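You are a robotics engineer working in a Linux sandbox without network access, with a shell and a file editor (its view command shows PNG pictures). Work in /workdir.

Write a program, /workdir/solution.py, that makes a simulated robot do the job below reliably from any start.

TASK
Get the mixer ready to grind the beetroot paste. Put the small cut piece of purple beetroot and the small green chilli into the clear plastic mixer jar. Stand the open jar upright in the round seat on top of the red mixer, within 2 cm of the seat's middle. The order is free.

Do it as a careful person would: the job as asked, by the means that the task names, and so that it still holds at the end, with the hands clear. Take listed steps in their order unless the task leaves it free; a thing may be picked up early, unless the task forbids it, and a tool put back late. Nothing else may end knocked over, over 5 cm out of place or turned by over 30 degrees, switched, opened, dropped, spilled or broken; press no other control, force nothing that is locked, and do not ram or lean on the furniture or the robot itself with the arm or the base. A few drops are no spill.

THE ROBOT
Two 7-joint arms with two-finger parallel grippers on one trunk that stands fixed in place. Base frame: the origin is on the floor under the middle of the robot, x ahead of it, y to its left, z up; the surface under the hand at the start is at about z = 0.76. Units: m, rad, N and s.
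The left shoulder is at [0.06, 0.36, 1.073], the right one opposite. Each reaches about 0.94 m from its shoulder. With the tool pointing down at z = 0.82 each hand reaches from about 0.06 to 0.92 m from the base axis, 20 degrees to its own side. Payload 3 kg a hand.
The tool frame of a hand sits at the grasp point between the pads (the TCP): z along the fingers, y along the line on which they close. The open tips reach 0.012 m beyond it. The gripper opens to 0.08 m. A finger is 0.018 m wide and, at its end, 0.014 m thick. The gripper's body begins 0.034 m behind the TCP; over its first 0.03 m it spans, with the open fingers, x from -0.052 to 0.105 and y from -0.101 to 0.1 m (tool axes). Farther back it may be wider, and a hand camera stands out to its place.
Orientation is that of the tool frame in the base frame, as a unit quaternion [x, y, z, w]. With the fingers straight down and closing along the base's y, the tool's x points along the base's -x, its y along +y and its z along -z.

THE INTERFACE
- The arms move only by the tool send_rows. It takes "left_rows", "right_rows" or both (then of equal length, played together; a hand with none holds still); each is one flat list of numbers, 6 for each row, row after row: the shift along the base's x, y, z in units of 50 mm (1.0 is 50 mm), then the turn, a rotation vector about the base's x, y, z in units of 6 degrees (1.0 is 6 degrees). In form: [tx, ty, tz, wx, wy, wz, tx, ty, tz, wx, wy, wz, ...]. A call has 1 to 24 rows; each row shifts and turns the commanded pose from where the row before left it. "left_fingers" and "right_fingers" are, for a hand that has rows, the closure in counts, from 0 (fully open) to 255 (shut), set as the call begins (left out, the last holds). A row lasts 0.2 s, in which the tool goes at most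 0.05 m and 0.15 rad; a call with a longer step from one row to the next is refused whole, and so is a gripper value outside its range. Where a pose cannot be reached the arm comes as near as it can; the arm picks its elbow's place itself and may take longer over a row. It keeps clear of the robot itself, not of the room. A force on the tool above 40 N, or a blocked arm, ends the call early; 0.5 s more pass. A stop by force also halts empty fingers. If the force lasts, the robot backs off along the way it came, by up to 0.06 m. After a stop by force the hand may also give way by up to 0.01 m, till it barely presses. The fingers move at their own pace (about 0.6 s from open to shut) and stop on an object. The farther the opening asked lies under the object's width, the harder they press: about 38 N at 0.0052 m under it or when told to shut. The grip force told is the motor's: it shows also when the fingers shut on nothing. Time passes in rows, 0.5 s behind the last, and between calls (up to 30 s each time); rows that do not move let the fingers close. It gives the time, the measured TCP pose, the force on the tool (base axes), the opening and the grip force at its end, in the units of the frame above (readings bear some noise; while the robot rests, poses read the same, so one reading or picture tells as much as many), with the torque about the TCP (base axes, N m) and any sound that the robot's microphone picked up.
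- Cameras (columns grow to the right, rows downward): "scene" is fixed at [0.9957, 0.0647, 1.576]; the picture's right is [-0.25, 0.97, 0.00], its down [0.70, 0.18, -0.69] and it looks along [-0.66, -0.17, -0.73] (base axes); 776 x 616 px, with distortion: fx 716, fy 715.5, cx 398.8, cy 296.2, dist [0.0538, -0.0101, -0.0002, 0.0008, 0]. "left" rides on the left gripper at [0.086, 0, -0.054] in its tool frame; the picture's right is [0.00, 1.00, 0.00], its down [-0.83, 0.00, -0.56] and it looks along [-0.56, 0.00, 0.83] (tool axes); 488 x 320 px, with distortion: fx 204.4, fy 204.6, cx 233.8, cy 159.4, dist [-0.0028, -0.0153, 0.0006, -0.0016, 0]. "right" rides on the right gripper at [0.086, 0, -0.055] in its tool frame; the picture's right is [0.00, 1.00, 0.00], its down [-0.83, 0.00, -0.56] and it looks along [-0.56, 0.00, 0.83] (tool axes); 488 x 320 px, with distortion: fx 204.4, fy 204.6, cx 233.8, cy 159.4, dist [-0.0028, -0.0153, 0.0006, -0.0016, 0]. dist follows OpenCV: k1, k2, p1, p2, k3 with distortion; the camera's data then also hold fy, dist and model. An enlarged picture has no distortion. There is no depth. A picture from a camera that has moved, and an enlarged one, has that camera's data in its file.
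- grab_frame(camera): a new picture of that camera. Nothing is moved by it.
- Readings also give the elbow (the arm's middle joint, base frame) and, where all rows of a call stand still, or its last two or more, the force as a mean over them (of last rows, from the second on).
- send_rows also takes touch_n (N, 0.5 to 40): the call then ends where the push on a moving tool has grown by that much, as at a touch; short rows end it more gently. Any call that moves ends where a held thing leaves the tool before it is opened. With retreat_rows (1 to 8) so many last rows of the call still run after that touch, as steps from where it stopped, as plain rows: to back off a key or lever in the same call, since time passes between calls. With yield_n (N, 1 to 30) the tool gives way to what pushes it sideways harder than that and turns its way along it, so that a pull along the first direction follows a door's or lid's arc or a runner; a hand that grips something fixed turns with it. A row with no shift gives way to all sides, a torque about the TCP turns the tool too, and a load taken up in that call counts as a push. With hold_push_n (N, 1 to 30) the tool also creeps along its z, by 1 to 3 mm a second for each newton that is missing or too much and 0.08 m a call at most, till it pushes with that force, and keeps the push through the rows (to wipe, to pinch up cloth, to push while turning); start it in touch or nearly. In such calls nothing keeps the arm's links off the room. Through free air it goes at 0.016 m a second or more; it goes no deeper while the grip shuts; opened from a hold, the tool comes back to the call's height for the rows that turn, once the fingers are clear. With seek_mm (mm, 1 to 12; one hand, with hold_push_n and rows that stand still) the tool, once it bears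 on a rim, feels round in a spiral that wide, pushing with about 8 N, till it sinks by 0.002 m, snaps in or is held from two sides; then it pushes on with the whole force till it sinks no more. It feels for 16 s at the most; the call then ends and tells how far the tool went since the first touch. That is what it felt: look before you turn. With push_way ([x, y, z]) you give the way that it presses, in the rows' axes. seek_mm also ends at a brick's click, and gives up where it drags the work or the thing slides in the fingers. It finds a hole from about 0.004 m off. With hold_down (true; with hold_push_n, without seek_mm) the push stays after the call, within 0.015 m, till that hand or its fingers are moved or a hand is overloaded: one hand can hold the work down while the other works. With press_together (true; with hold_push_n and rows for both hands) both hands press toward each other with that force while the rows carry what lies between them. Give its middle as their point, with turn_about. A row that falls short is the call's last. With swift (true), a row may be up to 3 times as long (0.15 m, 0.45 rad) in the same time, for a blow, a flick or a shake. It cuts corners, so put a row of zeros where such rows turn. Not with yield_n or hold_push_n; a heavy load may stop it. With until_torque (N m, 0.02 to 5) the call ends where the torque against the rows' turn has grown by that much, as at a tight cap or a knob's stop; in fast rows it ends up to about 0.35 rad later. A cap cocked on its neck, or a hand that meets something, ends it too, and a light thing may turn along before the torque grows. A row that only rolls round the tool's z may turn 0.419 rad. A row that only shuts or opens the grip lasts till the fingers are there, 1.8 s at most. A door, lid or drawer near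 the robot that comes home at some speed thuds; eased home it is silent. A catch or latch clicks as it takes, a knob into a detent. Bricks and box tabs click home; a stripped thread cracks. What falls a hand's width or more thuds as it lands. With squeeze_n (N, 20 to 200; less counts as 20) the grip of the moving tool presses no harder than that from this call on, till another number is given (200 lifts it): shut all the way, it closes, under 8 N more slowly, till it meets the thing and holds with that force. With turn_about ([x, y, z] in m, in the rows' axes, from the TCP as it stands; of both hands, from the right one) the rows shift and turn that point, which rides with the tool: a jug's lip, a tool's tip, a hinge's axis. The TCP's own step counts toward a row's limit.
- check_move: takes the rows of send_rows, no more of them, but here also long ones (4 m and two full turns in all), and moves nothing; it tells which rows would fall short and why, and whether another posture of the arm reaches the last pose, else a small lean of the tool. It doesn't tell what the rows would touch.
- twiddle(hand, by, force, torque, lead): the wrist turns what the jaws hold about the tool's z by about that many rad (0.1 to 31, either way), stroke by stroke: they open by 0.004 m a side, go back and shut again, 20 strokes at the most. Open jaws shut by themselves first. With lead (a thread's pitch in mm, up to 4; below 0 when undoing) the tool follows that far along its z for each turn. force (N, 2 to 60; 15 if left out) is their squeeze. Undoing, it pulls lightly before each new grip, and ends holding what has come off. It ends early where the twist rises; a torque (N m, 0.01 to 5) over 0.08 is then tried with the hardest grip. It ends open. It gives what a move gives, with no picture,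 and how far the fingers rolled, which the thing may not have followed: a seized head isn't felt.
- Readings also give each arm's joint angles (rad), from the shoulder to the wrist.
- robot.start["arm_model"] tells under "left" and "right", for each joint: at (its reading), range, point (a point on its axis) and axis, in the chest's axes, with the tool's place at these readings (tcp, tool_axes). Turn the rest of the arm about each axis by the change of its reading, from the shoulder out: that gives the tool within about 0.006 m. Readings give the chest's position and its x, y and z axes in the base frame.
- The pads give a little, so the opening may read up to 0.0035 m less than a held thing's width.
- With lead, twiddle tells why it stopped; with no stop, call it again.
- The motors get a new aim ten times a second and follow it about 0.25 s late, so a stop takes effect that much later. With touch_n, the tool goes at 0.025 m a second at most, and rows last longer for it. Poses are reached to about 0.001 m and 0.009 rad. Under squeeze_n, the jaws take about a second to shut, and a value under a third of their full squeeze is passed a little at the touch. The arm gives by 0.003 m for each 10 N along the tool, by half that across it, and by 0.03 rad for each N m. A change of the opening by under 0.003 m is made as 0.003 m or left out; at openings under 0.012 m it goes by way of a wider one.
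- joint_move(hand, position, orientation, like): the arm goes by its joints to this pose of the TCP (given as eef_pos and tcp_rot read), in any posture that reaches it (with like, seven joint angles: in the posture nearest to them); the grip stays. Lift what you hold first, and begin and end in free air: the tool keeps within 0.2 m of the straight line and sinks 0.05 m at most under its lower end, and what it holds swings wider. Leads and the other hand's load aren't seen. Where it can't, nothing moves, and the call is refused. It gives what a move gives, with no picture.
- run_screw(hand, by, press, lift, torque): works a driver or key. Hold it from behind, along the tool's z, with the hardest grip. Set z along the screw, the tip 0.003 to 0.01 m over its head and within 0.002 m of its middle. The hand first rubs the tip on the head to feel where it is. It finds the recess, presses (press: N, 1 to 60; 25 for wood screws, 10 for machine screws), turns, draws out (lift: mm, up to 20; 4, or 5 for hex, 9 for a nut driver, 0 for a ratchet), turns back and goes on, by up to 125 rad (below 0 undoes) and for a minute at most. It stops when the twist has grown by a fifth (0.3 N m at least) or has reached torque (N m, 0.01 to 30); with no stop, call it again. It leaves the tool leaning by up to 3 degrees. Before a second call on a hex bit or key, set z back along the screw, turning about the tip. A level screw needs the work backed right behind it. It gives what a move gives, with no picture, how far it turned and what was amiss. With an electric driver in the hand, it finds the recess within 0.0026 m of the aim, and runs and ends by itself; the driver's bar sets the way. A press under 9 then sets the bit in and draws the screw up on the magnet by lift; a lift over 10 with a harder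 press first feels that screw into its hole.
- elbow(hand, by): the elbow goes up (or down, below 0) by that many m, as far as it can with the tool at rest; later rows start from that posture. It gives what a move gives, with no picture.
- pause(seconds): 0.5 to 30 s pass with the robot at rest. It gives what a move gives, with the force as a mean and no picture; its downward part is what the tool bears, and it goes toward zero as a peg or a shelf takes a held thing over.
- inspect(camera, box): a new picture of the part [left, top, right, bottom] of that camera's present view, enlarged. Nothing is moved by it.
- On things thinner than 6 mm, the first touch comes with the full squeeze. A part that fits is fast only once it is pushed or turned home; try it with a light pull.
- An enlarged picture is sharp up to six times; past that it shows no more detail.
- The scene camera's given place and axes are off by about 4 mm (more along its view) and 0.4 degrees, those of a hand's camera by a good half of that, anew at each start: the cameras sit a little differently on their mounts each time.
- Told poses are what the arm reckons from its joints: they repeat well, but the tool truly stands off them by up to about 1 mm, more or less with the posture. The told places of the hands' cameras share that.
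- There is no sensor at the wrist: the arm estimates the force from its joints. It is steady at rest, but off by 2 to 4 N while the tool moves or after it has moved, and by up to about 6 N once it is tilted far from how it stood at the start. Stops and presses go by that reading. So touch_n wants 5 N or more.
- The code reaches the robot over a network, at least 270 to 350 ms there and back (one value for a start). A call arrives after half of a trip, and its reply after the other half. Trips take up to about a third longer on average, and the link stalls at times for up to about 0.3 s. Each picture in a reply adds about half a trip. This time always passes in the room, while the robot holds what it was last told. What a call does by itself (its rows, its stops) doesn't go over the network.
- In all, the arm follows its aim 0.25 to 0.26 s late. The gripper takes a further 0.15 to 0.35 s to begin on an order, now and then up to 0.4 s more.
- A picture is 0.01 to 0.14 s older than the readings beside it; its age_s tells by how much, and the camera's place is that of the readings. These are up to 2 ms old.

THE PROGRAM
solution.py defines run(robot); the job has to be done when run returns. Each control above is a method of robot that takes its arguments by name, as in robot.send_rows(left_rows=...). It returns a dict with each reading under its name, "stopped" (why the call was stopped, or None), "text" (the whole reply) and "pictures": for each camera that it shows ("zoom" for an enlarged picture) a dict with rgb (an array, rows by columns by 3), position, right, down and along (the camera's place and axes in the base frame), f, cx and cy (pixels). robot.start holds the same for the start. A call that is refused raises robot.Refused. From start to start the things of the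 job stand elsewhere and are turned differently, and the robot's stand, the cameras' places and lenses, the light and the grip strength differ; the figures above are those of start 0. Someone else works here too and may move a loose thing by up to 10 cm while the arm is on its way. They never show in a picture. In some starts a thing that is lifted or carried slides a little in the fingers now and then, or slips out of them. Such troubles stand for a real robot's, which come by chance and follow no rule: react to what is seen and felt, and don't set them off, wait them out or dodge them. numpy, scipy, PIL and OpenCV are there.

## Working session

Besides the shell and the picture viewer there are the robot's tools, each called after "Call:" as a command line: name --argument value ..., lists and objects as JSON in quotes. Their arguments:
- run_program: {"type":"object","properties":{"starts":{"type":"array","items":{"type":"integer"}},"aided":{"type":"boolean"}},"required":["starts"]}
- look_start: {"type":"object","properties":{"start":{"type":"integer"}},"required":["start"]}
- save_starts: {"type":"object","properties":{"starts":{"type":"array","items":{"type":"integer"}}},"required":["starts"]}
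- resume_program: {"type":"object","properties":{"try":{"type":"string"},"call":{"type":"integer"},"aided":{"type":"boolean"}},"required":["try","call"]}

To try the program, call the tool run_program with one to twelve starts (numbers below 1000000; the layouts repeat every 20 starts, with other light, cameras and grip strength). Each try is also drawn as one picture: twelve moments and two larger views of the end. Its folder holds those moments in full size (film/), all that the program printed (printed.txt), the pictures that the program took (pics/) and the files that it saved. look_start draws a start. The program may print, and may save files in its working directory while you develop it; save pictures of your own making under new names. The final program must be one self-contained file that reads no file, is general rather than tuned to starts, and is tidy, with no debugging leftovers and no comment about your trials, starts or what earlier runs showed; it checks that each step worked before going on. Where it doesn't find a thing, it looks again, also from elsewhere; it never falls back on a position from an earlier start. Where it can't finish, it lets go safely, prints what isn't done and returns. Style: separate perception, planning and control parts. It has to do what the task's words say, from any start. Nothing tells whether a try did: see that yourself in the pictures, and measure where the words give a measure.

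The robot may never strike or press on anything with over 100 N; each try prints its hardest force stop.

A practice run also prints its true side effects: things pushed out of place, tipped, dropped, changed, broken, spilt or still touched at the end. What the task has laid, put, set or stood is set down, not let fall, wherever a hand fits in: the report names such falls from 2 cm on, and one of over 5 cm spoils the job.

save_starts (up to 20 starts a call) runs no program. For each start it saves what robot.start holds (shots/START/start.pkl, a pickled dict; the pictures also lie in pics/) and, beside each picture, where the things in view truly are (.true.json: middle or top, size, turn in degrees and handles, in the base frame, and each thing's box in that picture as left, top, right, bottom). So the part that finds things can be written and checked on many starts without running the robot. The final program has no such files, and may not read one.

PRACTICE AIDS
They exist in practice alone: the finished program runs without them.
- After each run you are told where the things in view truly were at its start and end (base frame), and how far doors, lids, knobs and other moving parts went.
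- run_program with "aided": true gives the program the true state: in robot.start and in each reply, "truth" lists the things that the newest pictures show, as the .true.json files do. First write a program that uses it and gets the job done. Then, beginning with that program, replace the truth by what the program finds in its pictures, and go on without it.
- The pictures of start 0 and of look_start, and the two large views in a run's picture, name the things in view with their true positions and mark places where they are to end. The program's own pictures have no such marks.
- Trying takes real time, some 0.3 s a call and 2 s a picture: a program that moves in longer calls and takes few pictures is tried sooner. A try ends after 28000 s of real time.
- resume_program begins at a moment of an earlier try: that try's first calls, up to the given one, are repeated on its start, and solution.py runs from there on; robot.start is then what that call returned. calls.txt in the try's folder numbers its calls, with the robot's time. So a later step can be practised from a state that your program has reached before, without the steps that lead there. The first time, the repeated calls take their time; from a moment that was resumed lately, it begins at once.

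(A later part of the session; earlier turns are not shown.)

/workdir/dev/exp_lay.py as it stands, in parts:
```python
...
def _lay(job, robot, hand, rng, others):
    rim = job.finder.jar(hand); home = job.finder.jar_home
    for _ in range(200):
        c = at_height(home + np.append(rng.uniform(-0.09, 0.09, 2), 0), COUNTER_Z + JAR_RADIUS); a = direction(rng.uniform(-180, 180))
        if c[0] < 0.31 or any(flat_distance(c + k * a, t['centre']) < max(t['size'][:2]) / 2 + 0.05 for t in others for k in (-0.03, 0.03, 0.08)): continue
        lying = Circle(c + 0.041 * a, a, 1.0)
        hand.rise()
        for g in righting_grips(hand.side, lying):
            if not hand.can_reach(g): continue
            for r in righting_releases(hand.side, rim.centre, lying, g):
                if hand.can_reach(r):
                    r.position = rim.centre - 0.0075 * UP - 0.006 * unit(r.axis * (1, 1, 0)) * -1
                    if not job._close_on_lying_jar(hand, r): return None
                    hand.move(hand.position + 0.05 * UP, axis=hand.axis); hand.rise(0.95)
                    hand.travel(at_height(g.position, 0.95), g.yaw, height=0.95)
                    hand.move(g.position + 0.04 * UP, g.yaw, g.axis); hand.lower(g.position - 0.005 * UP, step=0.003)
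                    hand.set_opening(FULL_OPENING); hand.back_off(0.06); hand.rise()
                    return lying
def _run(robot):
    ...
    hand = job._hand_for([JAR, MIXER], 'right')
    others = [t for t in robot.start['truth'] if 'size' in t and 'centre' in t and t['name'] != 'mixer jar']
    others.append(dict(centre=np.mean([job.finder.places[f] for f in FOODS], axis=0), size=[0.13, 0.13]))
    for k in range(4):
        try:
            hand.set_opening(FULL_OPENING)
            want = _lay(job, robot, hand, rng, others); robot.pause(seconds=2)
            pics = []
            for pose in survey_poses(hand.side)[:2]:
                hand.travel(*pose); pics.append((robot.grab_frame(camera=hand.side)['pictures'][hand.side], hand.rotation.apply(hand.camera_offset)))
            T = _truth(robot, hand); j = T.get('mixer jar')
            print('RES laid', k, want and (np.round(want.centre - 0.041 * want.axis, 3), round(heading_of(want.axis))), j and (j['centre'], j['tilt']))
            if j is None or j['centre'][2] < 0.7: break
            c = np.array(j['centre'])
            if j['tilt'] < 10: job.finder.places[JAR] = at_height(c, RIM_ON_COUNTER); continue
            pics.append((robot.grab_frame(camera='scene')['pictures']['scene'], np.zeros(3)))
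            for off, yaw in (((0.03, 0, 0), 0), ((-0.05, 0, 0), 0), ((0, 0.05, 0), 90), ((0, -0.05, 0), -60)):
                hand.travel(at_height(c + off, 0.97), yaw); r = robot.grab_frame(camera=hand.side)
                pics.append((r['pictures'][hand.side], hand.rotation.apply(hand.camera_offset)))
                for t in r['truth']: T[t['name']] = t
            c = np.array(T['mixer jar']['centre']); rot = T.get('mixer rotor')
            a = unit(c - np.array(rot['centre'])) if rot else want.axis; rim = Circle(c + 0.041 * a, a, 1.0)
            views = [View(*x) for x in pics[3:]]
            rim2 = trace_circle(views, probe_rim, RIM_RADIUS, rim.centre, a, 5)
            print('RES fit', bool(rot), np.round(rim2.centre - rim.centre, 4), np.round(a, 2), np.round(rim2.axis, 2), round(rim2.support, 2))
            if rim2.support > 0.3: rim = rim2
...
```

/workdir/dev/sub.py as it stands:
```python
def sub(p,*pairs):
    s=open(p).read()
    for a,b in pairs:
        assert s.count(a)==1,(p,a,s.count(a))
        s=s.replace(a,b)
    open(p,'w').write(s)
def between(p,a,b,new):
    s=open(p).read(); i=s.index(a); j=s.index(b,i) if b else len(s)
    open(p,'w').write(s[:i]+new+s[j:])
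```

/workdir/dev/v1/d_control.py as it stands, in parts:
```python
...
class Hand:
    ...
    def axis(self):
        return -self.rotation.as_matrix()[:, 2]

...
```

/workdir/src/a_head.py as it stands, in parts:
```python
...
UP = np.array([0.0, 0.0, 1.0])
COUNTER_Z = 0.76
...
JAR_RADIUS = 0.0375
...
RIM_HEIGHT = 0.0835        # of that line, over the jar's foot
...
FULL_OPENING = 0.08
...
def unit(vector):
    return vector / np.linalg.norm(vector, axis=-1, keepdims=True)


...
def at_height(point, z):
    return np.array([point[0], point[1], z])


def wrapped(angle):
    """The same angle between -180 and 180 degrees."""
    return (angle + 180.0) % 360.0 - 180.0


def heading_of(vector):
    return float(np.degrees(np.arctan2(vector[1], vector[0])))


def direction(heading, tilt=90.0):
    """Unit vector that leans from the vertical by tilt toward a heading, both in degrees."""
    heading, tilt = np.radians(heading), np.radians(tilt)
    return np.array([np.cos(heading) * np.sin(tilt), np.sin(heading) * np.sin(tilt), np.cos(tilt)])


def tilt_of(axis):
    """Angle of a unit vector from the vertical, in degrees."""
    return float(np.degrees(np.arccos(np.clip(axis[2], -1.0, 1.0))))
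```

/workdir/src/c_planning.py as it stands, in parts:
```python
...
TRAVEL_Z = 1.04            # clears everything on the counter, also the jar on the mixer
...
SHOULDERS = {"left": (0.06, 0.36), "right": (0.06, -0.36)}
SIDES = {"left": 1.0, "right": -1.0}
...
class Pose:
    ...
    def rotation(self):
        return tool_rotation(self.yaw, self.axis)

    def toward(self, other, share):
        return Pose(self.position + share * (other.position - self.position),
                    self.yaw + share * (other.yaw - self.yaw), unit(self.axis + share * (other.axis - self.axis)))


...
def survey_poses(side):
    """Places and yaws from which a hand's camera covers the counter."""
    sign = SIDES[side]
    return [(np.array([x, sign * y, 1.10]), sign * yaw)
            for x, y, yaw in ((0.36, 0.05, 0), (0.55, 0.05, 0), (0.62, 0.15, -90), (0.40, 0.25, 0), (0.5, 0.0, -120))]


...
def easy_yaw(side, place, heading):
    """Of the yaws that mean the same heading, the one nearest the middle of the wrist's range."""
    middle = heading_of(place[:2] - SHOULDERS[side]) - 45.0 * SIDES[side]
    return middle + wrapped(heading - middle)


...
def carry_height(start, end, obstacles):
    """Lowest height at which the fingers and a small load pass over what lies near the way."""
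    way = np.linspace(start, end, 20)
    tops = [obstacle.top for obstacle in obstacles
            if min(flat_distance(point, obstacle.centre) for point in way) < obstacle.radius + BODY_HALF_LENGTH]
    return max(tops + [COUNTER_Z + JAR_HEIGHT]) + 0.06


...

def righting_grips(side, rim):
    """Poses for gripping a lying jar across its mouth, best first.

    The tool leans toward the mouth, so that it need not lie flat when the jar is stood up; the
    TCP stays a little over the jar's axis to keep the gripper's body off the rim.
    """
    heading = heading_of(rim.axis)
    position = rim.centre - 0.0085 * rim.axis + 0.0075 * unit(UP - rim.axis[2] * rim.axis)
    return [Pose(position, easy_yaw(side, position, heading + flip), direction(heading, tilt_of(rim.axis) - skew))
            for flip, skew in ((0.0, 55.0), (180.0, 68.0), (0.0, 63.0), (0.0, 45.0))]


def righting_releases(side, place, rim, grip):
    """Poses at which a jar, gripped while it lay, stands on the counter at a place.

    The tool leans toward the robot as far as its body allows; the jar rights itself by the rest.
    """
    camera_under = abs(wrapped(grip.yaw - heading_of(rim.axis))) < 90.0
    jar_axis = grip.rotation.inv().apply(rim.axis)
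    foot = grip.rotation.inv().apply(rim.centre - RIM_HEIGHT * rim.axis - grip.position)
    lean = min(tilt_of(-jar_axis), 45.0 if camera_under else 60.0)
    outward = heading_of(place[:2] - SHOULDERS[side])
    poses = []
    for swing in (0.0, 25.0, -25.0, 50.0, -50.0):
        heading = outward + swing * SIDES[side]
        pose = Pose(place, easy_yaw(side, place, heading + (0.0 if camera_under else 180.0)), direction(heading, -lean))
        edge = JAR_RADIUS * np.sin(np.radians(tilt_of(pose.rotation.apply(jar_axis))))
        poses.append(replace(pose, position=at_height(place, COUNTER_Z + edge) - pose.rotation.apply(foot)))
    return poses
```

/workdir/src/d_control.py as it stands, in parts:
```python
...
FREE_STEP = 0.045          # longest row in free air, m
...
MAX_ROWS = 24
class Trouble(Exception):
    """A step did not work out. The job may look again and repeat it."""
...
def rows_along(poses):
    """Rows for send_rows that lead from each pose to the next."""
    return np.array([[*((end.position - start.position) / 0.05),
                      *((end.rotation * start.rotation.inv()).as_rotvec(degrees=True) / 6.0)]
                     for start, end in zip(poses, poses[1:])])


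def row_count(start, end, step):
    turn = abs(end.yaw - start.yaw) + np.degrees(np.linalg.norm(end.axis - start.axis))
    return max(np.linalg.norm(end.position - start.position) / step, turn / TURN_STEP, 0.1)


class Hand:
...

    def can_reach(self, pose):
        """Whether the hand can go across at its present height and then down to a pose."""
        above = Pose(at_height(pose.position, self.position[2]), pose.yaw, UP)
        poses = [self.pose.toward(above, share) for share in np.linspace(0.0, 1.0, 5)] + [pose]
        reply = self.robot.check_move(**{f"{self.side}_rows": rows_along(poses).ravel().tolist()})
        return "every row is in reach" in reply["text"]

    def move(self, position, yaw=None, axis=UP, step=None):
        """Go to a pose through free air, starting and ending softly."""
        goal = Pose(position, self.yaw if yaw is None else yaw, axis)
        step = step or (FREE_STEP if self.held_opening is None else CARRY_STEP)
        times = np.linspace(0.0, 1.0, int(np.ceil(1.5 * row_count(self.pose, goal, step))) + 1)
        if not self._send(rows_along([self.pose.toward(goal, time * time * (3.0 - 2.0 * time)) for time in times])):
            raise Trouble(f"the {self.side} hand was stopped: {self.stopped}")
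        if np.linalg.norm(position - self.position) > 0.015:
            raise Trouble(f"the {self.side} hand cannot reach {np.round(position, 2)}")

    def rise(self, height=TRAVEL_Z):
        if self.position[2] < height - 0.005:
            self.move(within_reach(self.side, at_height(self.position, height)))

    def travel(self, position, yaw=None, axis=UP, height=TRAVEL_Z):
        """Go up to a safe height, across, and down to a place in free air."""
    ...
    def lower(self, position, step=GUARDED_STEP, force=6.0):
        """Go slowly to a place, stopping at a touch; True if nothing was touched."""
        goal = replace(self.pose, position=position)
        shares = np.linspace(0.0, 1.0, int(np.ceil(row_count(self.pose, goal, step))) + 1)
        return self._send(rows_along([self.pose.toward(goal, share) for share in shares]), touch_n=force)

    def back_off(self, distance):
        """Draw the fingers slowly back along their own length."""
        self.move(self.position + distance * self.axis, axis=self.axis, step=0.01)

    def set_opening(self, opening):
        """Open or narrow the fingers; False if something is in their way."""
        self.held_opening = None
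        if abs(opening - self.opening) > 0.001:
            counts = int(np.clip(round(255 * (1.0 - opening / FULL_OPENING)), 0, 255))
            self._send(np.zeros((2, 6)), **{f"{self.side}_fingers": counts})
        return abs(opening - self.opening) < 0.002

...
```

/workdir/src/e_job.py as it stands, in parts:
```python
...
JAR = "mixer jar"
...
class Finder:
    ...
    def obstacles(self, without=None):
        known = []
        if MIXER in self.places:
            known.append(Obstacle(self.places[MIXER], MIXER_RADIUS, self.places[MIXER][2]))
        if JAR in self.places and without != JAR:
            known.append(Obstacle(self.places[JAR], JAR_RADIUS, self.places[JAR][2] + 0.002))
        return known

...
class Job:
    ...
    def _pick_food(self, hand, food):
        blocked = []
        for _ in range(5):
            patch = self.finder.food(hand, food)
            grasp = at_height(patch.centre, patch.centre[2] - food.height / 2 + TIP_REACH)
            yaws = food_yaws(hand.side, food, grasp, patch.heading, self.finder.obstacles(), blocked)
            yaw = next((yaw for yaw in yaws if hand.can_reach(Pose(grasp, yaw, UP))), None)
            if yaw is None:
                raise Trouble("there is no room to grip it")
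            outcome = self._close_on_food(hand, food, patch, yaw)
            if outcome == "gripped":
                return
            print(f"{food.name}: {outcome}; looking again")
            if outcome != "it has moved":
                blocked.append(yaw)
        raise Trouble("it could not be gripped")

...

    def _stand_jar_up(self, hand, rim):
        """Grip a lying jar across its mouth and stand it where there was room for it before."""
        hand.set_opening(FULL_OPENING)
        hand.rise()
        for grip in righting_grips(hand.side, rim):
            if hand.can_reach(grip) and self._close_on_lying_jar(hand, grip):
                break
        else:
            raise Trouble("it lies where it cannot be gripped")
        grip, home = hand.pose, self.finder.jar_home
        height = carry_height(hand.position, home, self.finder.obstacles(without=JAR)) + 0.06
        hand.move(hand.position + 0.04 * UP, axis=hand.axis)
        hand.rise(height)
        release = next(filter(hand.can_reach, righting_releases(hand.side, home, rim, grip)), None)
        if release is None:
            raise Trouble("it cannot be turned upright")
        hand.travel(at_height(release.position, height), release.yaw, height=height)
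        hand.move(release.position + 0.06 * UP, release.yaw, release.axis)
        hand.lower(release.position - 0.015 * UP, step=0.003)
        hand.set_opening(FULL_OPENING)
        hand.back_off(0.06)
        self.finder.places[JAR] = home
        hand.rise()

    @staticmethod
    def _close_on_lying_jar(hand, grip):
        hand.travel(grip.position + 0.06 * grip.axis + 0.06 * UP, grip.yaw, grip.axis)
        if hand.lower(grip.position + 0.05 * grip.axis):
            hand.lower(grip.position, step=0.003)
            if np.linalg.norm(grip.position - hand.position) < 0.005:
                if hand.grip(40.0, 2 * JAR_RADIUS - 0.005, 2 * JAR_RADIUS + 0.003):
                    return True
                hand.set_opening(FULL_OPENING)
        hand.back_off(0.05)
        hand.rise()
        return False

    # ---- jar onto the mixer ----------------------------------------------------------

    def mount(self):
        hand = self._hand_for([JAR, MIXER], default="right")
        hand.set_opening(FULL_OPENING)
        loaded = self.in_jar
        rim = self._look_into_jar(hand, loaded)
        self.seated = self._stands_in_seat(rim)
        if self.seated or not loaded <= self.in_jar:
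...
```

Call:
run_program --starts '[0,2,5]' --aided true

```text
start 0: the program ran to its end; ended at 477 s after 226 calls; force stops 0; side effects: none; picture: runs/010_start0/film.png
truly, at the start (base frame, m): beetroot piece middle [0.58, 0.2, 0.772], turned 90.0 degrees; mixer jar middle [0.383, 0.015, 0.802], turned 34.0 degrees; green chilli middle [0.582, 0.16, 0.768], turned 93.0 degrees; mixer seat top [0.626, -0.253, 0.91], turned 177.0 degrees; mixer safety pin middle [0.627, -0.23, 0.909], slid to -0.0 (shut 0.0, open 0.004); mixer drive coupling middle [0.626, -0.253, 0.907], turned to 0.0 degrees (shut 0.0, open 360.0); mini mixer middle [0.626, -0.253, 0.845], turned 177.0 degrees; mixer knob middle [0.623, -0.31, 0.839], turned to 0.0 degrees (shut 0.0, open 60.0); banana leaf middle [0.709, 0.453, 0.95], its own corners [[0.77, 0.351, 0.954], [0.752, 0.564, 0.955], [0.648, 0.555, 0.959], [0.666, 0.342, 0.958]], 100% lying open; canister lid middle [0.61, -0.1, 0.832], turned 90.0 degrees; steel spoon middle [0.784, 0.379, 0.953], turned 92.0 degrees; big burner knob middle [0.56, 0.453, 0.843], turned to 0.0 degrees (shut 0.0, open 160.0); white plate middle [0.735, 0.453, 0.944], turned 90.0 degrees; small steel plate middle [0.58, 0.17, 0.769], turned 90.0 degrees; mixer jar lid middle [0.4, 0.3, 0.781], turned 90.0 degrees; steel canister middle [0.61, -0.1, 0.797], turned 90.0 degrees
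truly, at the end (base frame, m): beetroot piece middle [0.58, 0.2, 0.772], turned 90.0 degrees; mixer jar middle [0.386, 0.022, 0.802], turned 43.0 degrees; green chilli middle [0.582, 0.16, 0.768], turned 93.0 degrees; mixer seat top [0.626, -0.253, 0.91], turned 177.0 degrees; mixer rotor middle [0.386, 0.022, 0.776], turned to -0.0 degrees (shut 0.0, open 360.0); mixer plug middle [0.355, -0.24, 0.794], turned 90.0 degrees; big burner knob middle [0.56, 0.453, 0.843], turned to 0.0 degrees (shut 0.0, open 160.0); canister lid middle [0.61, -0.1, 0.832], turned 90.0 degrees; banana leaf middle [0.709, 0.453, 0.95], its own corners [[0.77, 0.351, 0.954], [0.752, 0.564, 0.955], [0.648, 0.555, 0.959], [0.666, 0.342, 0.958]], 100% lying open; batter tub middle [0.4, 0.5, 0.813], turned 90.0 degrees; idli dish middle [0.595, 0.025, 0.778], turned 90.0 degrees; steel canister middle [0.61, -0.1, 0.797], turned 90.0 degrees; mixer safety pin middle [0.627, -0.23, 0.909], slid to -0.0 (shut 0.0, open 0.004); white plate middle [0.735, 0.453, 0.944], turned 90.0 degrees; mixer jar lid middle [0.4, 0.3, 0.781], turned 90.0 degrees; mixer drive coupling middle [0.626, -0.253, 0.907], turned to 0.0 degrees (shut 0.0, open 360.0)
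truly, parts that move: mixer safety pin slides from 0 (shut) to 4 (open) mm: -0 at the start, -0 to -0 on the way, -0 at the end; mixer drive coupling turns from 0 (shut) to 360 (open) degrees: 0 at the start, 0 to 0 on the way, 0 at the end; mixer knob turns from 0 (shut) to 60 (open) degrees: 0 at the start, 0 to 0 on the way, 0 at the end; big burner knob turns from 0 (shut) to 160 (open) degrees: 0 at the start, 0 to 0 on the way, 0 at the end; mixer rotor turns from 0 (shut) to 360 (open) degrees: 0 at the start, 0 to 0 on the way, -0 at the end

start 2: the program ran to its end; ended at 139 s after 85 calls; force stops 0; side effects: none; picture: runs/010_start2/film.png
truly, at the start (base frame, m): beetroot piece middle [0.68, 0.1, 0.772], turned 90.0 degrees; mixer jar middle [0.463, -0.049, 0.802], turned 177.0 degrees; green chilli middle [0.682, 0.061, 0.768], turned 93.0 degrees; mixer seat top [0.614, -0.321, 0.91], turned -84.0 degrees; mixer drive coupling middle [0.614, -0.321, 0.907], turned to 0.0 degrees (shut 0.0, open 360.0); mini mixer middle [0.614, -0.321, 0.845], turned -84.0 degrees; mixer plug middle [0.455, -0.34, 0.794], turned 90.0 degrees; mixer knob middle [0.672, -0.315, 0.839], turned to 0.0 degrees (shut 0.0, open 60.0); banana leaf middle [0.809, 0.353, 0.95], its own corners [[0.87, 0.252, 0.954], [0.852, 0.464, 0.955], [0.748, 0.455, 0.959], [0.766, 0.242, 0.958]], 100% lying open; big burner knob middle [0.66, 0.353, 0.843], turned to 0.0 degrees (shut 0.0, open 160.0); mixer jar lid middle [0.5, 0.2, 0.781], turned 90.0 degrees; canister lid middle [0.71, -0.2, 0.832], turned 90.0 degrees; mixer cord middle [0.609, -0.264, 0.771]; white plate middle [0.835, 0.353, 0.944], turned 90.0 degrees; batter tub middle [0.5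, 0.4, 0.813], turned 90.0 degrees; steel spoon middle [0.884, 0.279, 0.953], turned 92.0 degrees
truly, at the end (base frame, m): beetroot piece middle [0.68, 0.1, 0.772], turned 90.0 degrees; mixer jar middle [0.463, -0.049, 0.802], turned 177.0 degrees; green chilli middle [0.682, 0.061, 0.768], turned 93.0 degrees; mixer seat top [0.614, -0.321, 0.91], turned -84.0 degrees; mixer safety pin middle [0.591, -0.323, 0.909], slid to -0.0 (shut 0.0, open 0.004); mixer rotor middle [0.463, -0.049, 0.776], turned to 0.0 degrees (shut 0.0, open 360.0); mixer drive coupling middle [0.614, -0.321, 0.907], turned to 0.0 degrees (shut 0.0, open 360.0); canister lid middle [0.71, -0.2, 0.832], turned 90.0 degrees; batter tub middle [0.5, 0.4, 0.813], turned 90.0 degrees; idli dish middle [0.695, -0.075, 0.778], turned 90.0 degrees; steel canister middle [0.71, -0.2, 0.797], turned 90.0 degrees; small steel plate middle [0.68, 0.07, 0.769], turned 90.0 degrees; mini mixer middle [0.614, -0.321, 0.845], turned -84.0 degrees; big burner knob middle [0.66, 0.353, 0.843], turned to 0.0 degrees (shut 0.0, open 160.0); mixer knob middle [0.672, -0.315, 0.839], turned to 0.0 degrees (shut 0.0, open 60.0); mixer cord middle [0.609, -0.264, 0.771]
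truly, parts that move: mixer drive coupling turns from 0 (shut) to 360 (open) degrees: 0 at the start, 0 to 0 on the way, 0 at the end; mixer knob turns from 0 (shut) to 60 (open) degrees: 0 at the start, 0 to 0 on the way, 0 at the end; big burner knob turns from 0 (shut) to 160 (open) degrees: 0 at the start, 0 to 0 on the way, 0 at the end; mixer rotor turns from 0 (shut) to 360 (open) degrees: 0 at the start, 0 to 0 on the way, 0 at the end; mixer safety pin slides from 0 (shut) to 4 (open) mm: -0 at the start, -0 to -0 on the way, -0 at the end

start 5: the program ran to its end; ended at 151 s after 81 calls; force stops 0; side effects: none; picture: runs/010_start5/film.png
truly, at the start (base frame, m): beetroot piece middle [0.63, 0.15, 0.772], turned 90.0 degrees; mixer jar middle [0.445, 0.118, 0.802], turned -108.0 degrees; green chilli middle [0.632, 0.11, 0.768], turned 93.0 degrees; mixer seat top [0.566, -0.275, 0.91], turned -173.0 degrees; banana leaf middle [0.759, 0.403, 0.95], its own corners [[0.821, 0.301, 0.954], [0.802, 0.514, 0.955], [0.698, 0.505, 0.959], [0.716, 0.292, 0.958]], 100% lying open; mixer drive coupling middle [0.566, -0.275, 0.907], turned to 0.0 degrees (shut 0.0, open 360.0); big burner knob middle [0.61, 0.403, 0.843], turned to 0.0 degrees (shut 0.0, open 160.0); white plate middle [0.785, 0.403, 0.944], turned 90.0 degrees; steel spoon middle [0.834, 0.328, 0.953], turned 92.0 degrees; mini mixer middle [0.566, -0.275, 0.845], turned -173.0 degrees; batter tub middle [0.45, 0.45, 0.813], turned 90.0 degrees; canister lid middle [0.66, -0.15, 0.832], turned 90.0 degrees; mixer jar lid middle [0.45, 0.25, 0.781], turned 90.0 degrees; mixer cord middle [0.501, -0.322, 0.809]; beetroot idli middle [0.814, 0.574, 0.91];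 steel canister middle [0.66, -0.15, 0.797], turned 90.0 degrees
truly, at the end (base frame, m): beetroot piece middle [0.63, 0.15, 0.772], turned 90.0 degrees; mixer jar middle [0.445, 0.118, 0.802], turned -108.0 degrees; green chilli middle [0.632, 0.11, 0.768], turned 93.0 degrees; mixer seat top [0.566, -0.275, 0.91], turned -173.0 degrees; mixer drive coupling middle [0.566, -0.275, 0.907], turned to 0.0 degrees (shut 0.0, open 360.0); canister lid middle [0.66, -0.15, 0.832], turned 90.0 degrees; batter tub middle [0.45, 0.45, 0.813], turned 90.0 degrees; idli dish middle [0.645, -0.025, 0.778], turned 90.0 degrees; steel canister middle [0.66, -0.15, 0.797], turned 90.0 degrees; mini mixer middle [0.566, -0.275, 0.845], turned -173.0 degrees; big burner knob middle [0.61, 0.403, 0.843], turned to 0.0 degrees (shut 0.0, open 160.0); mixer rotor middle [0.445, 0.118, 0.776], turned to 0.0 degrees (shut 0.0, open 360.0); small steel plate middle [0.63, 0.12, 0.769], turned 90.0 degrees; banana leaf middle [0.759, 0.403, 0.95], its own corners [[0.821, 0.301, 0.954], [0.802, 0.514, 0.955], [0.698, 0.505, 0.959], [0.716, 0.292, 0.958]], 100% lying open; mixer jar lid middle [0.45, 0.25, 0.781], turned 90.0 degrees; mixer cord middle [0.501, -0.322, 0.809]
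truly, parts that move: mixer drive coupling turns from 0 (shut) to 360 (open) degrees: 0 at the start, 0 to 0 on the way, 0 at the end; big burner knob turns from 0 (shut) to 160 (open) degrees: 0 at the start, 0 to 0 on the way, 0 at the end; mixer rotor turns from 0 (shut) to 360 (open) degrees: 0 at the start, 0 to 0 on the way, 0 at the end
```

```bash
cd /workdir; for s in 0 2 5; do echo == $s; grep ^RES runs/010_start$s/log.txt; done; grep check_move runs/010_start2/log.txt | cut -c1-330 | head -8
```

```text
== 0
RES laid 0 None ([0.465, 0.003, 0.802], 0)
RES laid 1 (array([0.411, 0.032, 0.798]), -159) ([0.395, 0.027, 0.798], 90)
RES fit True [ 0.0009 -0.0009 -0.0009] [-0.94 -0.34  0.  ] [-0.93 -0.36 -0.  ] 0.58
RES stood ([0.385, 0.016, 0.802], 0) [0.383 0.015 0.844]
RES laid 2 (array([0.334, 0.013, 0.798]), 39) ([0.343, 0.02, 0.798], 90)
RES fit True [ 0.001  -0.0012  0.0006] [0.76 0.65 0.  ] [ 0.78  0.63 -0.01] 0.61
RES stood ([0.387, 0.018, 0.802], 0) [0.383 0.015 0.844]
RES laid 3 (array([ 0.321, -0.008,  0.798]), 112) ([0.314, 0.006, 0.798], 90)
RES fit True [ 0.0013 -0.0002  0.0006] [-0.38  0.92  0.  ] [-0.39  0.92 -0.  ] 0.64
RES stood ([0.386, 0.022, 0.802], 0) [0.383 0.015 0.844]
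== 2
RES laid 0 None ([0.463, -0.049, 0.802], 0)
RES laid 1 None ([0.463, -0.049, 0.802], 0)
RES laid 2 None ([0.463, -0.049, 0.802], 0)
RES laid 3 None ([0.463, -0.049, 0.802], 0)
== 5
RES laid 0 None ([0.445, 0.118, 0.802], 0)
RES laid 1 None ([0.445, 0.118, 0.802], 0)
RES laid 2 None ([0.445, 0.118, 0.802], 0)
RES laid 3 None ([0.445, 0.118, 0.802], 0)
  #11 check_move  _run/_lay/can_reach every row is in reach
  #12 check_move  _run/_lay/can_reach every row is in reach
  #31 check_move  _run/_lay/can_reach every row is in reach
  #32 check_move  _run/_lay/can_reach every row is in reach
  #51 check_move  _run/_lay/can_reach every row is in reach
  #52 check_move  _run/_lay/can_reach every row is in reach
  #71 check_move  _run/_lay/can_reach every row is in reach
  #72 check_move  _run/_lay/can_reach every row is in reach
```

```bash
cd /workdir && sed -n 10,24p runs/010_start2/log.txt | cut -c1-250; echo; sed -n 10,24p runs/010_start5/log.txt | cut -c1-250; echo; awk '/RES fit/{c++} c==1' runs/010_start0/log.txt | cut -c1-200 | head -24
```

```text
  #10 t22 r [0.4626, -0.0504, 1.0397] o0.0799 F[0.3, 0.3, -1.6] _lay/rise/move  
  #11 check_move  _run/_lay/can_reach every row is in reach
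  #12 check_move  _run/_lay/can_reach every row is in reach
  #13 t27 r [0.4256, -0.0776, 0.9401] o0.0799 F[-1.9, 1.6, 2.9] _close_on_lying_jar/travel/move  
  #14 t28 r [0.4256, -0.0773, 0.9389] o0.0799 F[-1.4, 1.8, 3.7] _lay/_close_on_lying_jar/lower  
  #15 t30 r [0.4282, -0.0752, 0.9327] o0.0799 F[0.4, 2.7, 2.1] _lay/_close_on_lying_jar/lower  
  #16 t32 r [0.4322, -0.0718, 0.9239] o0.0799 F[-0.8, 2.2, 2.7] _lay/_close_on_lying_jar/lower  
  #17 t34 r [0.4055, -0.0922, 0.9597] o0.0799 F[-0.3, 1.2, 0.9] _close_on_lying_jar/back_off/move  
  #18 t37 r [0.4058, -0.0924, 1.0408] o0.0799 F[-0.6, 1.1, -2.7] _close_on_lying_jar/rise/move  
  #19 pause  _run_module_as_main/_run_code/_run 
  #20 t42 r [0.36, -0.0499, 1.0999] o0.0799 F[0.2, 0.9, -2.1] _run/travel/move  
  #21 grab_frame right _run_module_as_main/_run_code/_run 
  #22 t45 r [0.55, -0.05, 1.1] o0.0799 F[-2.4, 0.0, 0.0] _run/travel/move  
  #23 grab_frame right _run_module_as_main/_run_code/_run 
  #24 grab_frame scene _run_code/_run/_truth 

  #10 t22 r [0.4468, 0.1148, 1.0406] o0.08 F[0.4, -1.0, -2.0] _lay/rise/move  
  #11 check_move  _run/_lay/can_reach every row is in reach
  #12 check_move  _run/_lay/can_reach every row is in reach
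  #13 t28 r [0.4145, 0.0797, 0.9384] o0.08 F[0.3, 0.0, 1.3] _close_on_lying_jar/travel/move  
  #14 t31 r [0.419, 0.0849, 0.8859] o0.08 F[-0.1, -0.3, 1.0] _lay/_close_on_lying_jar/lower  
  #15 t33 r [0.4256, 0.0926, 0.872] o0.08 F[0.2, -0.3, 1.7] _lay/_close_on_lying_jar/lower  
  #16 t36 r [0.4033, 0.0662, 0.9071] o0.08 F[0.1, 2.4, -1.2] _close_on_lying_jar/back_off/move  
  #17 t38 r [0.4033, 0.0659, 1.0407] o0.08 F[0.8, 0.1, -4.0] _close_on_lying_jar/rise/move  
  #18 pause  _run_module_as_main/_run_code/_run 
  #19 t44 r [0.3596, -0.0499, 1.0994] o0.08 F[1.4, 1.1, 0.3] _run/travel/move  
  #20 grab_frame right _run_module_as_main/_run_code/_run 
  #21 t47 r [0.55, -0.0501, 1.1004] o0.08 F[0.1, -1.1, 1.0] _run/travel/move  
  #22 grab_frame right _run_module_as_main/_run_code/_run 
  #23 grab_frame scene _run_code/_run/_truth 
  #24 grab_frame right _run_code/_run/_truth 

RES fit True [ 0.0009 -0.0009 -0.0009] [-0.94 -0.34  0.  ] [-0.93 -0.36 -0.  ] 0.58
  #75 t158 r [0.3952, -0.0233, 1.0404] o0.08 F[-1.6, -1.5, 0.4] _stand_jar_up/rise/move  
  #76 check_move  _run/_stand_jar_up/can_reach every row is in reach
  #77 t162 r [0.3788, -0.0166, 1.0401] o0.08 F[-0.1, -0.4, 0.8] _close_on_lying_jar/travel/move  
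  #78 t167 r [0.3481, -0.0042, 1.0398] o0.08 F[0.0, 0.2, 0.5] _close_on_lying_jar/travel/move  
  #79 t171 r [0.3328, 0.0029, 1.0396] o0.08 F[1.0, -1.8, -0.6] _close_on_lying_jar/travel/move  
  #80 t174 r [0.3332, 0.0027, 0.9147] o0.08 F[-0.3, 0.3, 1.1] _close_on_lying_jar/travel/move  
  #81 t177 r [0.3383, 0.0053, 0.8447] o0.08 F[-1.1, 0.0, 1.4] _stand_jar_up/_close_on_lying_jar/lower  
  #82 t181 r [0.3656, 0.0155, 0.8048] o0.08 F[-1.3, 0.6, 1.3] _stand_jar_up/_close_on_lying_jar/lower  
  #83 t183 r [0.3658, 0.0155, 0.8049] o0.075 F[-1.5, 0.2, 1.5] _stand_jar_up/_close_on_lying_jar/grip  
  #84 t184 r [0.3658, 0.0155, 0.8049] o0.075 F[-1.6, 0.2, 1.2] _stand_jar_up/_close_on_lying_jar/grip  
  #85 t186 r [0.3656, 0.0163, 0.8445] o0.075 F[0.8, 0.1, -1.7] _run/_stand_jar_up/move  
  #86 t188 r [0.3654, 0.0153, 0.9653] o0.075 F[-0.1, 0.4, -2.0] _stand_jar_up/rise/move  
  #87 check_move  _run/_stand_jar_up/can_reach every row is in reach
  #88 t192 r [0.3769, 0.0176, 0.9655] o0.075 F[-1.3, 0.2, -0.5] _stand_jar_up/travel/move  
  #89 t196 r [0.387, 0.0201, 0.9651] o0.075 F[0.9, -1.4, -1.0] _stand_jar_up/travel/move  
  #90 t199 r [0.3876, 0.0178, 0.9014] o0.075 F[-0.6, 1.7, -0.5] _run/_stand_jar_up/move  
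  #91 t202 r [0.3873, 0.0181, 0.8631] o0.075 F[-0.4, 1.1, 0.5] _run/_stand_jar_up/lower  
  #92 t205 r [0.3874, 0.0185, 0.841] o0.075 F[0.0, -0.9, 1.5] _run/_stand_jar_up/lower stopped in row 10 (right hand): the force on the tool changed by as much as was asked; the 
  #93 t207 r [0.3874, 0.0185, 0.841] o0.08 F[-0.1, -0.7, 1.3] _run/_stand_jar_up/set_opening  
  #94 t210 r [0.359, -0.0146, 0.8836] o0.08 F[0.4, 0.7, -0.6] _stand_jar_up/back_off/move  
  #95 t212 r [0.3597, -0.0144, 1.0408] o0.08 F[-0.2, 0.1, -0.1] _stand_jar_up/rise/move  
  #96 grab_frame scene _run_code/_run/_truth 
  #97 grab_frame right _run_code/_run/_truth 
```

```bash
cd /workdir && sed -n 10,19p runs/010_start2/calls.txt | cut -c1-400; ls runs/010_start2 runs/010_start2/film | head -30
cat > solution.py <<'E'
import numpy as np
def run(robot):
    print(robot.start['text'])
    rows=[0,0,-0.1,0,0,0]*10
    print(robot.check_move(right_rows=rows)['text'])
    print(robot.send_rows(right_rows=rows,touch_n=6)['text'])
    print(robot.check_move(right_rows=rows)['text'])
    print(robot.send_rows(right_rows=rows)['text'])
E
```

```text
10 21.8 s send_rows
11 22.2 s check_move
12 22.5 s check_move
13 26.9 s send_rows
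14 28.0 s send_rows
15 29.7 s send_rows
16 31.5 s send_rows
17 34.0 s send_rows
18 36.6 s send_rows
19 39.5 s pause
runs/010_start2:
calls.txt
film
film.png
log.txt
pics
printed.txt
solution.py

runs/010_start2/film:
00_0s.png
01_14s.png
02_34s.png
03_45s.png
04_51s.png
05_71s.png
06_77s.png
07_96s.png
08_107s.png
09_114s.png
10_137s.png
11_139s.png
```

Call:
resume_program --try "010_start2" --call 13

```text
start 2: the program ran to its end; ended at 30 s after 4 calls; force stops 0; side effects: none; picture: runs/011_start2/film.png
truly, at the start (base frame, m): beetroot piece middle [0.68, 0.1, 0.772], turned 90.0 degrees; mixer jar middle [0.463, -0.049, 0.802], turned 177.0 degrees; green chilli middle [0.682, 0.061, 0.768], turned 93.0 degrees; mixer seat top [0.614, -0.321, 0.91], turned -84.0 degrees; mixer drive coupling middle [0.614, -0.321, 0.907], turned to 0.0 degrees (shut 0.0, open 360.0); mini mixer middle [0.614, -0.321, 0.845], turned -84.0 degrees; mixer plug middle [0.455, -0.34, 0.794], turned 90.0 degrees; mixer knob middle [0.672, -0.315, 0.839], turned to 0.0 degrees (shut 0.0, open 60.0); banana leaf middle [0.809, 0.353, 0.95], its own corners [[0.87, 0.252, 0.954], [0.852, 0.464, 0.955], [0.748, 0.455, 0.959], [0.766, 0.242, 0.958]], 100% lying open; big burner knob middle [0.66, 0.353, 0.843], turned to 0.0 degrees (shut 0.0, open 160.0); mixer jar lid middle [0.5, 0.2, 0.781], turned 90.0 degrees; canister lid middle [0.71, -0.2, 0.832], turned 90.0 degrees; mixer cord middle [0.609, -0.264, 0.771]; white plate middle [0.835, 0.353, 0.944], turned 90.0 degrees; batter tub middle [0.5, 0.4, 0.813], turned 90.0 degrees; steel spoon middle [0.884, 0.279, 0.953], turned 92.0 degrees
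truly, at the end (base frame, m): beetroot piece middle [0.68, 0.1, 0.772], turned 90.0 degrees; mixer jar middle [0.463, -0.049, 0.802], turned 177.0 degrees; green chilli middle [0.682, 0.061, 0.768], turned 93.0 degrees; mixer seat top [0.614, -0.321, 0.91], turned -84.0 degrees; mixer rotor middle [0.463, -0.049, 0.776], turned to 0.0 degrees (shut 0.0, open 360.0); mixer plug middle [0.455, -0.34, 0.794], turned 90.0 degrees; mixer drive coupling middle [0.614, -0.321, 0.907], turned to 0.0 degrees (shut 0.0, open 360.0); mixer cord middle [0.609, -0.264, 0.771]; idli dish middle [0.695, -0.075, 0.778], turned 90.0 degrees; mini mixer middle [0.614, -0.321, 0.845], turned -84.0 degrees; canister lid middle [0.71, -0.2, 0.832], turned 90.0 degrees; mixer jar lid middle [0.5, 0.2, 0.781], turned 90.0 degrees; small steel plate middle [0.68, 0.07, 0.769], turned 90.0 degrees; steel canister middle [0.71, -0.2, 0.797], turned 90.0 degrees; batter tub middle [0.5, 0.4, 0.813], turned 90.0 degrees; mixer knob middle [0.672, -0.315, 0.839], turned to 0.0 degrees (shut 0.0, open 60.0)
truly, parts that move: mixer drive coupling turns from 0 (shut) to 360 (open) degrees: 0 at the start, 0 to 0 on the way, 0 at the end; mixer knob turns from 0 (shut) to 60 (open) degrees: 0 at the start, 0 to 0 on the way, 0 at the end; big burner knob turns from 0 (shut) to 160 (open) degrees: 0 at the start, 0 to 0 on the way, 0 at the end; mixer rotor turns from 0 (shut) to 360 (open) degrees: 0 at the start, 0 to 0 on the way, 0 at the end
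0.305, 2.896, -0.016, -0.574, 0.019]
right_elbow: [0.1331, -0.2992, 1.385]
right joints allow a turn about the tool's z of: [2.094, -3.665]
chest position: [0.0001, -0.0001, 1.0731]
chest axes: [[1.0, 0.0, 0.0], [0.0, 1.0, 0.0], [0.0, 0.0, 1.0]]
right hand would fall short: row 1, 3, 5, 7, 9 (row 1: joint 6 at its end (1 is at the shoulder); short by 0.006 m and 0.0 rad; another posture of the arm reaches the last pose)
time: 28.3
left_eef_pos: [0.4199, 0.4198, 1.1398]
left_tcp_rot: [-0.002, 1.0, -0.001, -0.001]
left_contact_force: [-1.1, -0.4, -1.7]
left_moment: [0.01, -0.17, -0.09]
left_opening: 0.0799
left_grip_force: 0.0
left_joint angles: [0.012, -0.621, -0.147, 2.477, -0.087, 1.283, -0.079]
left_elbow: [-0.057, 0.3729, 1.378]
right_eef_pos: [0.4254, -0.0775, 0.9392]
right_tcp_rot: [-0.299, 0.876, 0.121, 0.359]
right_contact_force: [-1.1, 2.2, 2.9]
right_moment: [-0.15, -0.05, -0.16]
right_opening: 0.0799
right_grip_force: 0.1
right_joint angles: [0.96, 0.047, -0.305, 2.896, -0.017, -0.576, 0.021]
right_elbow: [0.1341, -0.297, 1.3849]
right hand out of reach, approached as far as the arm can: row 1 (row 1: joint 6 at its end (1 is at the shoulder); short by 0.006 m and 0.0 rad)
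right joints allow a turn about the tool's z of: [2.094, -3.665]
chest position: [0.0, -0.0001, 1.0731]
chest axes: [[1.0, 0.0, 0.0001], [0.0, 1.0, 0.0], [-0.0001, 0.0, 1.0]]
right hand would fall short: row 2, 4, 6, 8, 10 (row 2: joint 6 at its end (1 is at the shoulder); short by 0.006 m and 0.0 rad; another posture of the arm reaches the last pose)
time: 30.0
left_eef_pos: [0.42, 0.4199, 1.1398]
left_tcp_rot: [-0.002, 1.0, -0.001, -0.001]
left_contact_force: [-1.3, -0.2, -1.6]
left_moment: [-0.05, -0.22, -0.11]
left_opening: 0.0799
left_grip_force: 0.0
left_joint angles: [0.012, -0.621, -0.147, 2.477, -0.087, 1.283, -0.079]
left_elbow: [-0.057, 0.3729, 1.378]
right_eef_pos: [0.4256, -0.0777, 0.935]
right_tcp_rot: [-0.3, 0.877, 0.118, 0.356]
right_contact_force: [-1.3, 2.2, 2.0]
right_moment: [-0.17, -0.01, -0.22]
right_opening: 0.0799
right_grip_force: 0.1
right_joint angles: [0.96, 0.059, -0.304, 2.892, -0.017, -0.576, 0.021]
right_elbow: [0.136, -0.295, 1.3841]
right hand out of reach, approached as far as the arm can: row 2 (row 2: joint 6 at its end (1 is at the shoulder); short by 0.006 m and 0.0 rad)
right joints allow a turn about the tool's z of: [2.094, -3.665]
chest position: [0.0001, -0.0001, 1.0731]
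chest axes: [[1.0, 0.0, 0.0], [0.0, 1.0, 0.0], [0.0, 0.0, 1.0]]
```

```bash
cd /workdir && cat dev/sub.py && python3 - <<'E'
import sys; sys.path.insert(0,'dev')
from sub import *
between('src/d_control.py','    def can_reach(self, pose):','    def move(self','''    def can_follow(self, poses):
        """Whether the arm can lead the hand through some poses without falling short."""
        legs = list(zip([self.pose, *poses], poses))
        lengths = np.array([row_count(start, end, FREE_STEP) for start, end in legs])
        counts = 1 + (lengths / lengths.sum() * (MAX_ROWS - len(legs))).astype(int)
        way = [start.toward(end, (row + 1) / count) for (start, end), count in zip(legs, counts) for row in range(count)]
        reply = self.robot.check_move(**{f"{self.side}_rows": rows_along([self.pose, *way]).ravel().tolist()})
        return "every row is in reach" in reply["text"]

''')
sub('src/e_job.py',('''            yaw = next((yaw for yaw in yaws if hand.can_reach(Pose(grasp, yaw, UP))), None)
''','''            yaw = next((yaw for yaw in yaws
                        if hand.can_follow([Pose(at_height(grasp, 0.95), yaw, UP), Pose(grasp, yaw, UP)])), None)
'''))
between('src/c_planning.py','def righting_grips(side, rim):','def righting_releases','''def way_down(pose, height, along):
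    """Poses that lead from a height, with the tool upright, to a pose that is neared along a direction."""
    near = pose.position + 0.05 * along
    return [Pose(at_height(near, height), pose.yaw, UP), replace(pose, position=near + 0.04 * UP),
            replace(pose, position=near), pose]


def righting_grips(side, rim):
    """Poses for gripping a tilted or lying jar across its mouth, best first.

    Over a lying jar the tool leans toward the mouth, so that it need not lie flat when the jar is
    stood up; the TCP stays a little over the jar's axis to keep the gripper's body off the rim.
    """
    heading, tilt = heading_of(rim.axis), tilt_of(rim.axis)
    if tilt < 35.0:
        return [Pose(rim.centre - 0.02 * rim.axis, yaw, rim.axis) for yaw in (0.0, 45.0, -45.0, 90.0, -90.0)]
    position = rim.centre - 0.0085 * rim.axis + 0.0075 * unit(UP - rim.axis[2] * rim.axis)
    return [Pose(position, easy_yaw(side, position, heading + flip), direction(heading, tilt - skew))
            for flip, skew in ((0.0, 55.0), (0.0, 63.0), (180.0, 68.0), (0.0, 45.0))]


''')
s=open('src/c_planning.py').read()
s=s[:s.index('def righting_releases')]+'''def righting_releases(side, place, rim, grip):
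    """Poses at which a jar, gripped while it was not upright, stands on the counter at a place.

    The tool leans over the robot's side of the counter, as far as its body and the wrist allow;
    the jar rights itself by the rest.
    """
    camera_under = abs(wrapped(grip.yaw - heading_of(rim.axis))) < 90.0
    jar_axis = grip.rotation.inv().apply(rim.axis)
    foot = grip.rotation.inv().apply(rim.centre - RIM_HEIGHT * rim.axis - grip.position)
    outward = heading_of(place[:2] - SHOULDERS[side])
    poses = []
    for most in (45.0, 36.0) if camera_under else (58.0, 48.0):
        for swing in (-30.0, 0.0, -60.0, 30.0, -90.0, 60.0):
            heading = outward - swing * SIDES[side]
            yaw = easy_yaw(side, place, heading + (0.0 if camera_under else 180.0))
            pose = Pose(place, yaw, direction(heading, -min(tilt_of(-jar_axis), most)))
            edge = JAR_RADIUS * np.sin(np.radians(tilt_of(pose.rotation.apply(jar_axis))))
            poses.append(replace(pose, position=at_height(place, COUNTER_Z + edge) - pose.rotation.apply(foot)))
    return poses


'''
open('src/c_planning.py','w').write(s)
between('src/e_job.py','    def _stand_jar_up(self, hand, rim):','    # ---- jar onto the mixer','''    def _stand_jar_up(self, hand, rim):
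        """Grip a tilted or lying jar across its mouth and stand it where there was room for it before."""
        hand.set_opening(FULL_OPENING)
        hand.rise()
        ways = (way_down(grip, TRAVEL_Z, grip.axis) for grip in righting_grips(hand.side, rim))
        if not any(hand.can_follow(way) and self._close_on_fallen_jar(hand, way) for way in ways):
            raise Trouble("it lies where it cannot be gripped")
        grip, home = hand.pose, self.finder.jar_home
        height = carry_height(hand.position, home, self.finder.obstacles(without=JAR)) + 0.06
        hand.move(hand.position + 0.04 * UP, axis=hand.axis)
        hand.rise(height)
        ways = (way_down(release, height, UP) for release in righting_releases(hand.side, home, rim, grip))
        if not any(hand.can_follow(way) and self._lower_onto_foot(hand, way) for way in ways):
            raise Trouble("it cannot be turned upright")
        hand.set_opening(FULL_OPENING)
        self.finder.places[JAR] = home
        hand.back_off(0.05)
        hand.rise()

    @staticmethod
    def _close_on_fallen_jar(hand, way):
        over, leaning_over, near, grip = way
        hand.move(over.position, over.yaw)
        hand.move(leaning_over.position, axis=leaning_over.axis)
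        if hand.lower(near.position):
            hand.lower(grip.position, step=0.003)
            if np.linalg.norm(grip.position - hand.position) < 0.005:
                if hand.grip(40.0, 2 * JAR_RADIUS - 0.005, 2 * JAR_RADIUS + 0.003):
                    return True
                hand.set_opening(FULL_OPENING)
            hand.back_off(0.05)
        hand.rise()
        return False

    @staticmethod
    def _lower_onto_foot(hand, way):
        over, leaning_over, _, release = way
        hand.move(over.position, over.yaw)
        hand.move(leaning_over.position, axis=leaning_over.axis)
        hand.lower(release.position - 0.015 * UP, step=0.004)
        if hand.position[2] < release.position[2] + 0.008:
            return True
        hand.move(leaning_over.position, axis=leaning_over.axis)
        hand.rise(over.position[2])
        return False

''')
sub('dev/exp_lay.py',("            if not hand.can_reach(g): continue\n","            if not hand.can_follow(way_down(g, TRAVEL_Z, UP)): continue\n"),
("""                if hand.can_reach(r):
                    r.position = rim.centre - 0.0075 * UP - 0.006 * unit(r.axis * (1, 1, 0)) * -1
                    if not job._close_on_lying_jar(hand, r): return None
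""","""                r.position = rim.centre - 0.0075 * UP + 0.006 * unit(r.axis * (1, 1, 0))
                if hand.can_follow(way_down(r, TRAVEL_Z, r.axis)):
                    print('RES lean', round(heading_of(r.axis)), round(tilt_of(r.axis)), round(r.yaw))
                    if not job._close_on_fallen_jar(hand, way_down(r, TRAVEL_Z, r.axis)): return None
"""),
("""            for pose in survey_poses(hand.side)[:2]:
                hand.travel(*pose); pics""","""            for dy in (0.09, -0.09):
                hand.travel(at_height(job.finder.jar_home + (-0.06, dy, 0), TRAVEL_Z), 0.0); pics"""),
("""            for off, yaw in (((0.03, 0, 0), 0), ((-0.05, 0, 0), 0), ((0, 0.05, 0), 90), ((0, -0.05, 0), -60)):
                hand.travel(at_height(c + off, 0.97), yaw); r""","""            mid = easy_yaw(hand.side, c, 0) * 0 + heading_of(c[:2] - SHOULDERS[hand.side]) - 45.0 * SIDES[hand.side]
            for flip in (0, 180):
                h = heading_of(want.axis) + flip; yaw = np.clip(easy_yaw(hand.side, c, h), mid - 150, mid + 150)
                hand.travel(at_height(want.centre - 0.07 * direction(h), 0.95), yaw, height=0.95); r"""))
E
cat src/[a-e]_*.py dev/tail.py dev/exp_lay.py > solution.py && python3 -m py_compile solution.py
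```

```text
def sub(p,*pairs):
    s=open(p).read()
    for a,b in pairs:
        assert s.count(a)==1,(p,a,s.count(a))
        s=s.replace(a,b)
    open(p,'w').write(s)
def between(p,a,b,new):
    s=open(p).read(); i=s.index(a); j=s.index(b,i) if b else len(s)
    open(p,'w').write(s[:i]+new+s[j:])
```

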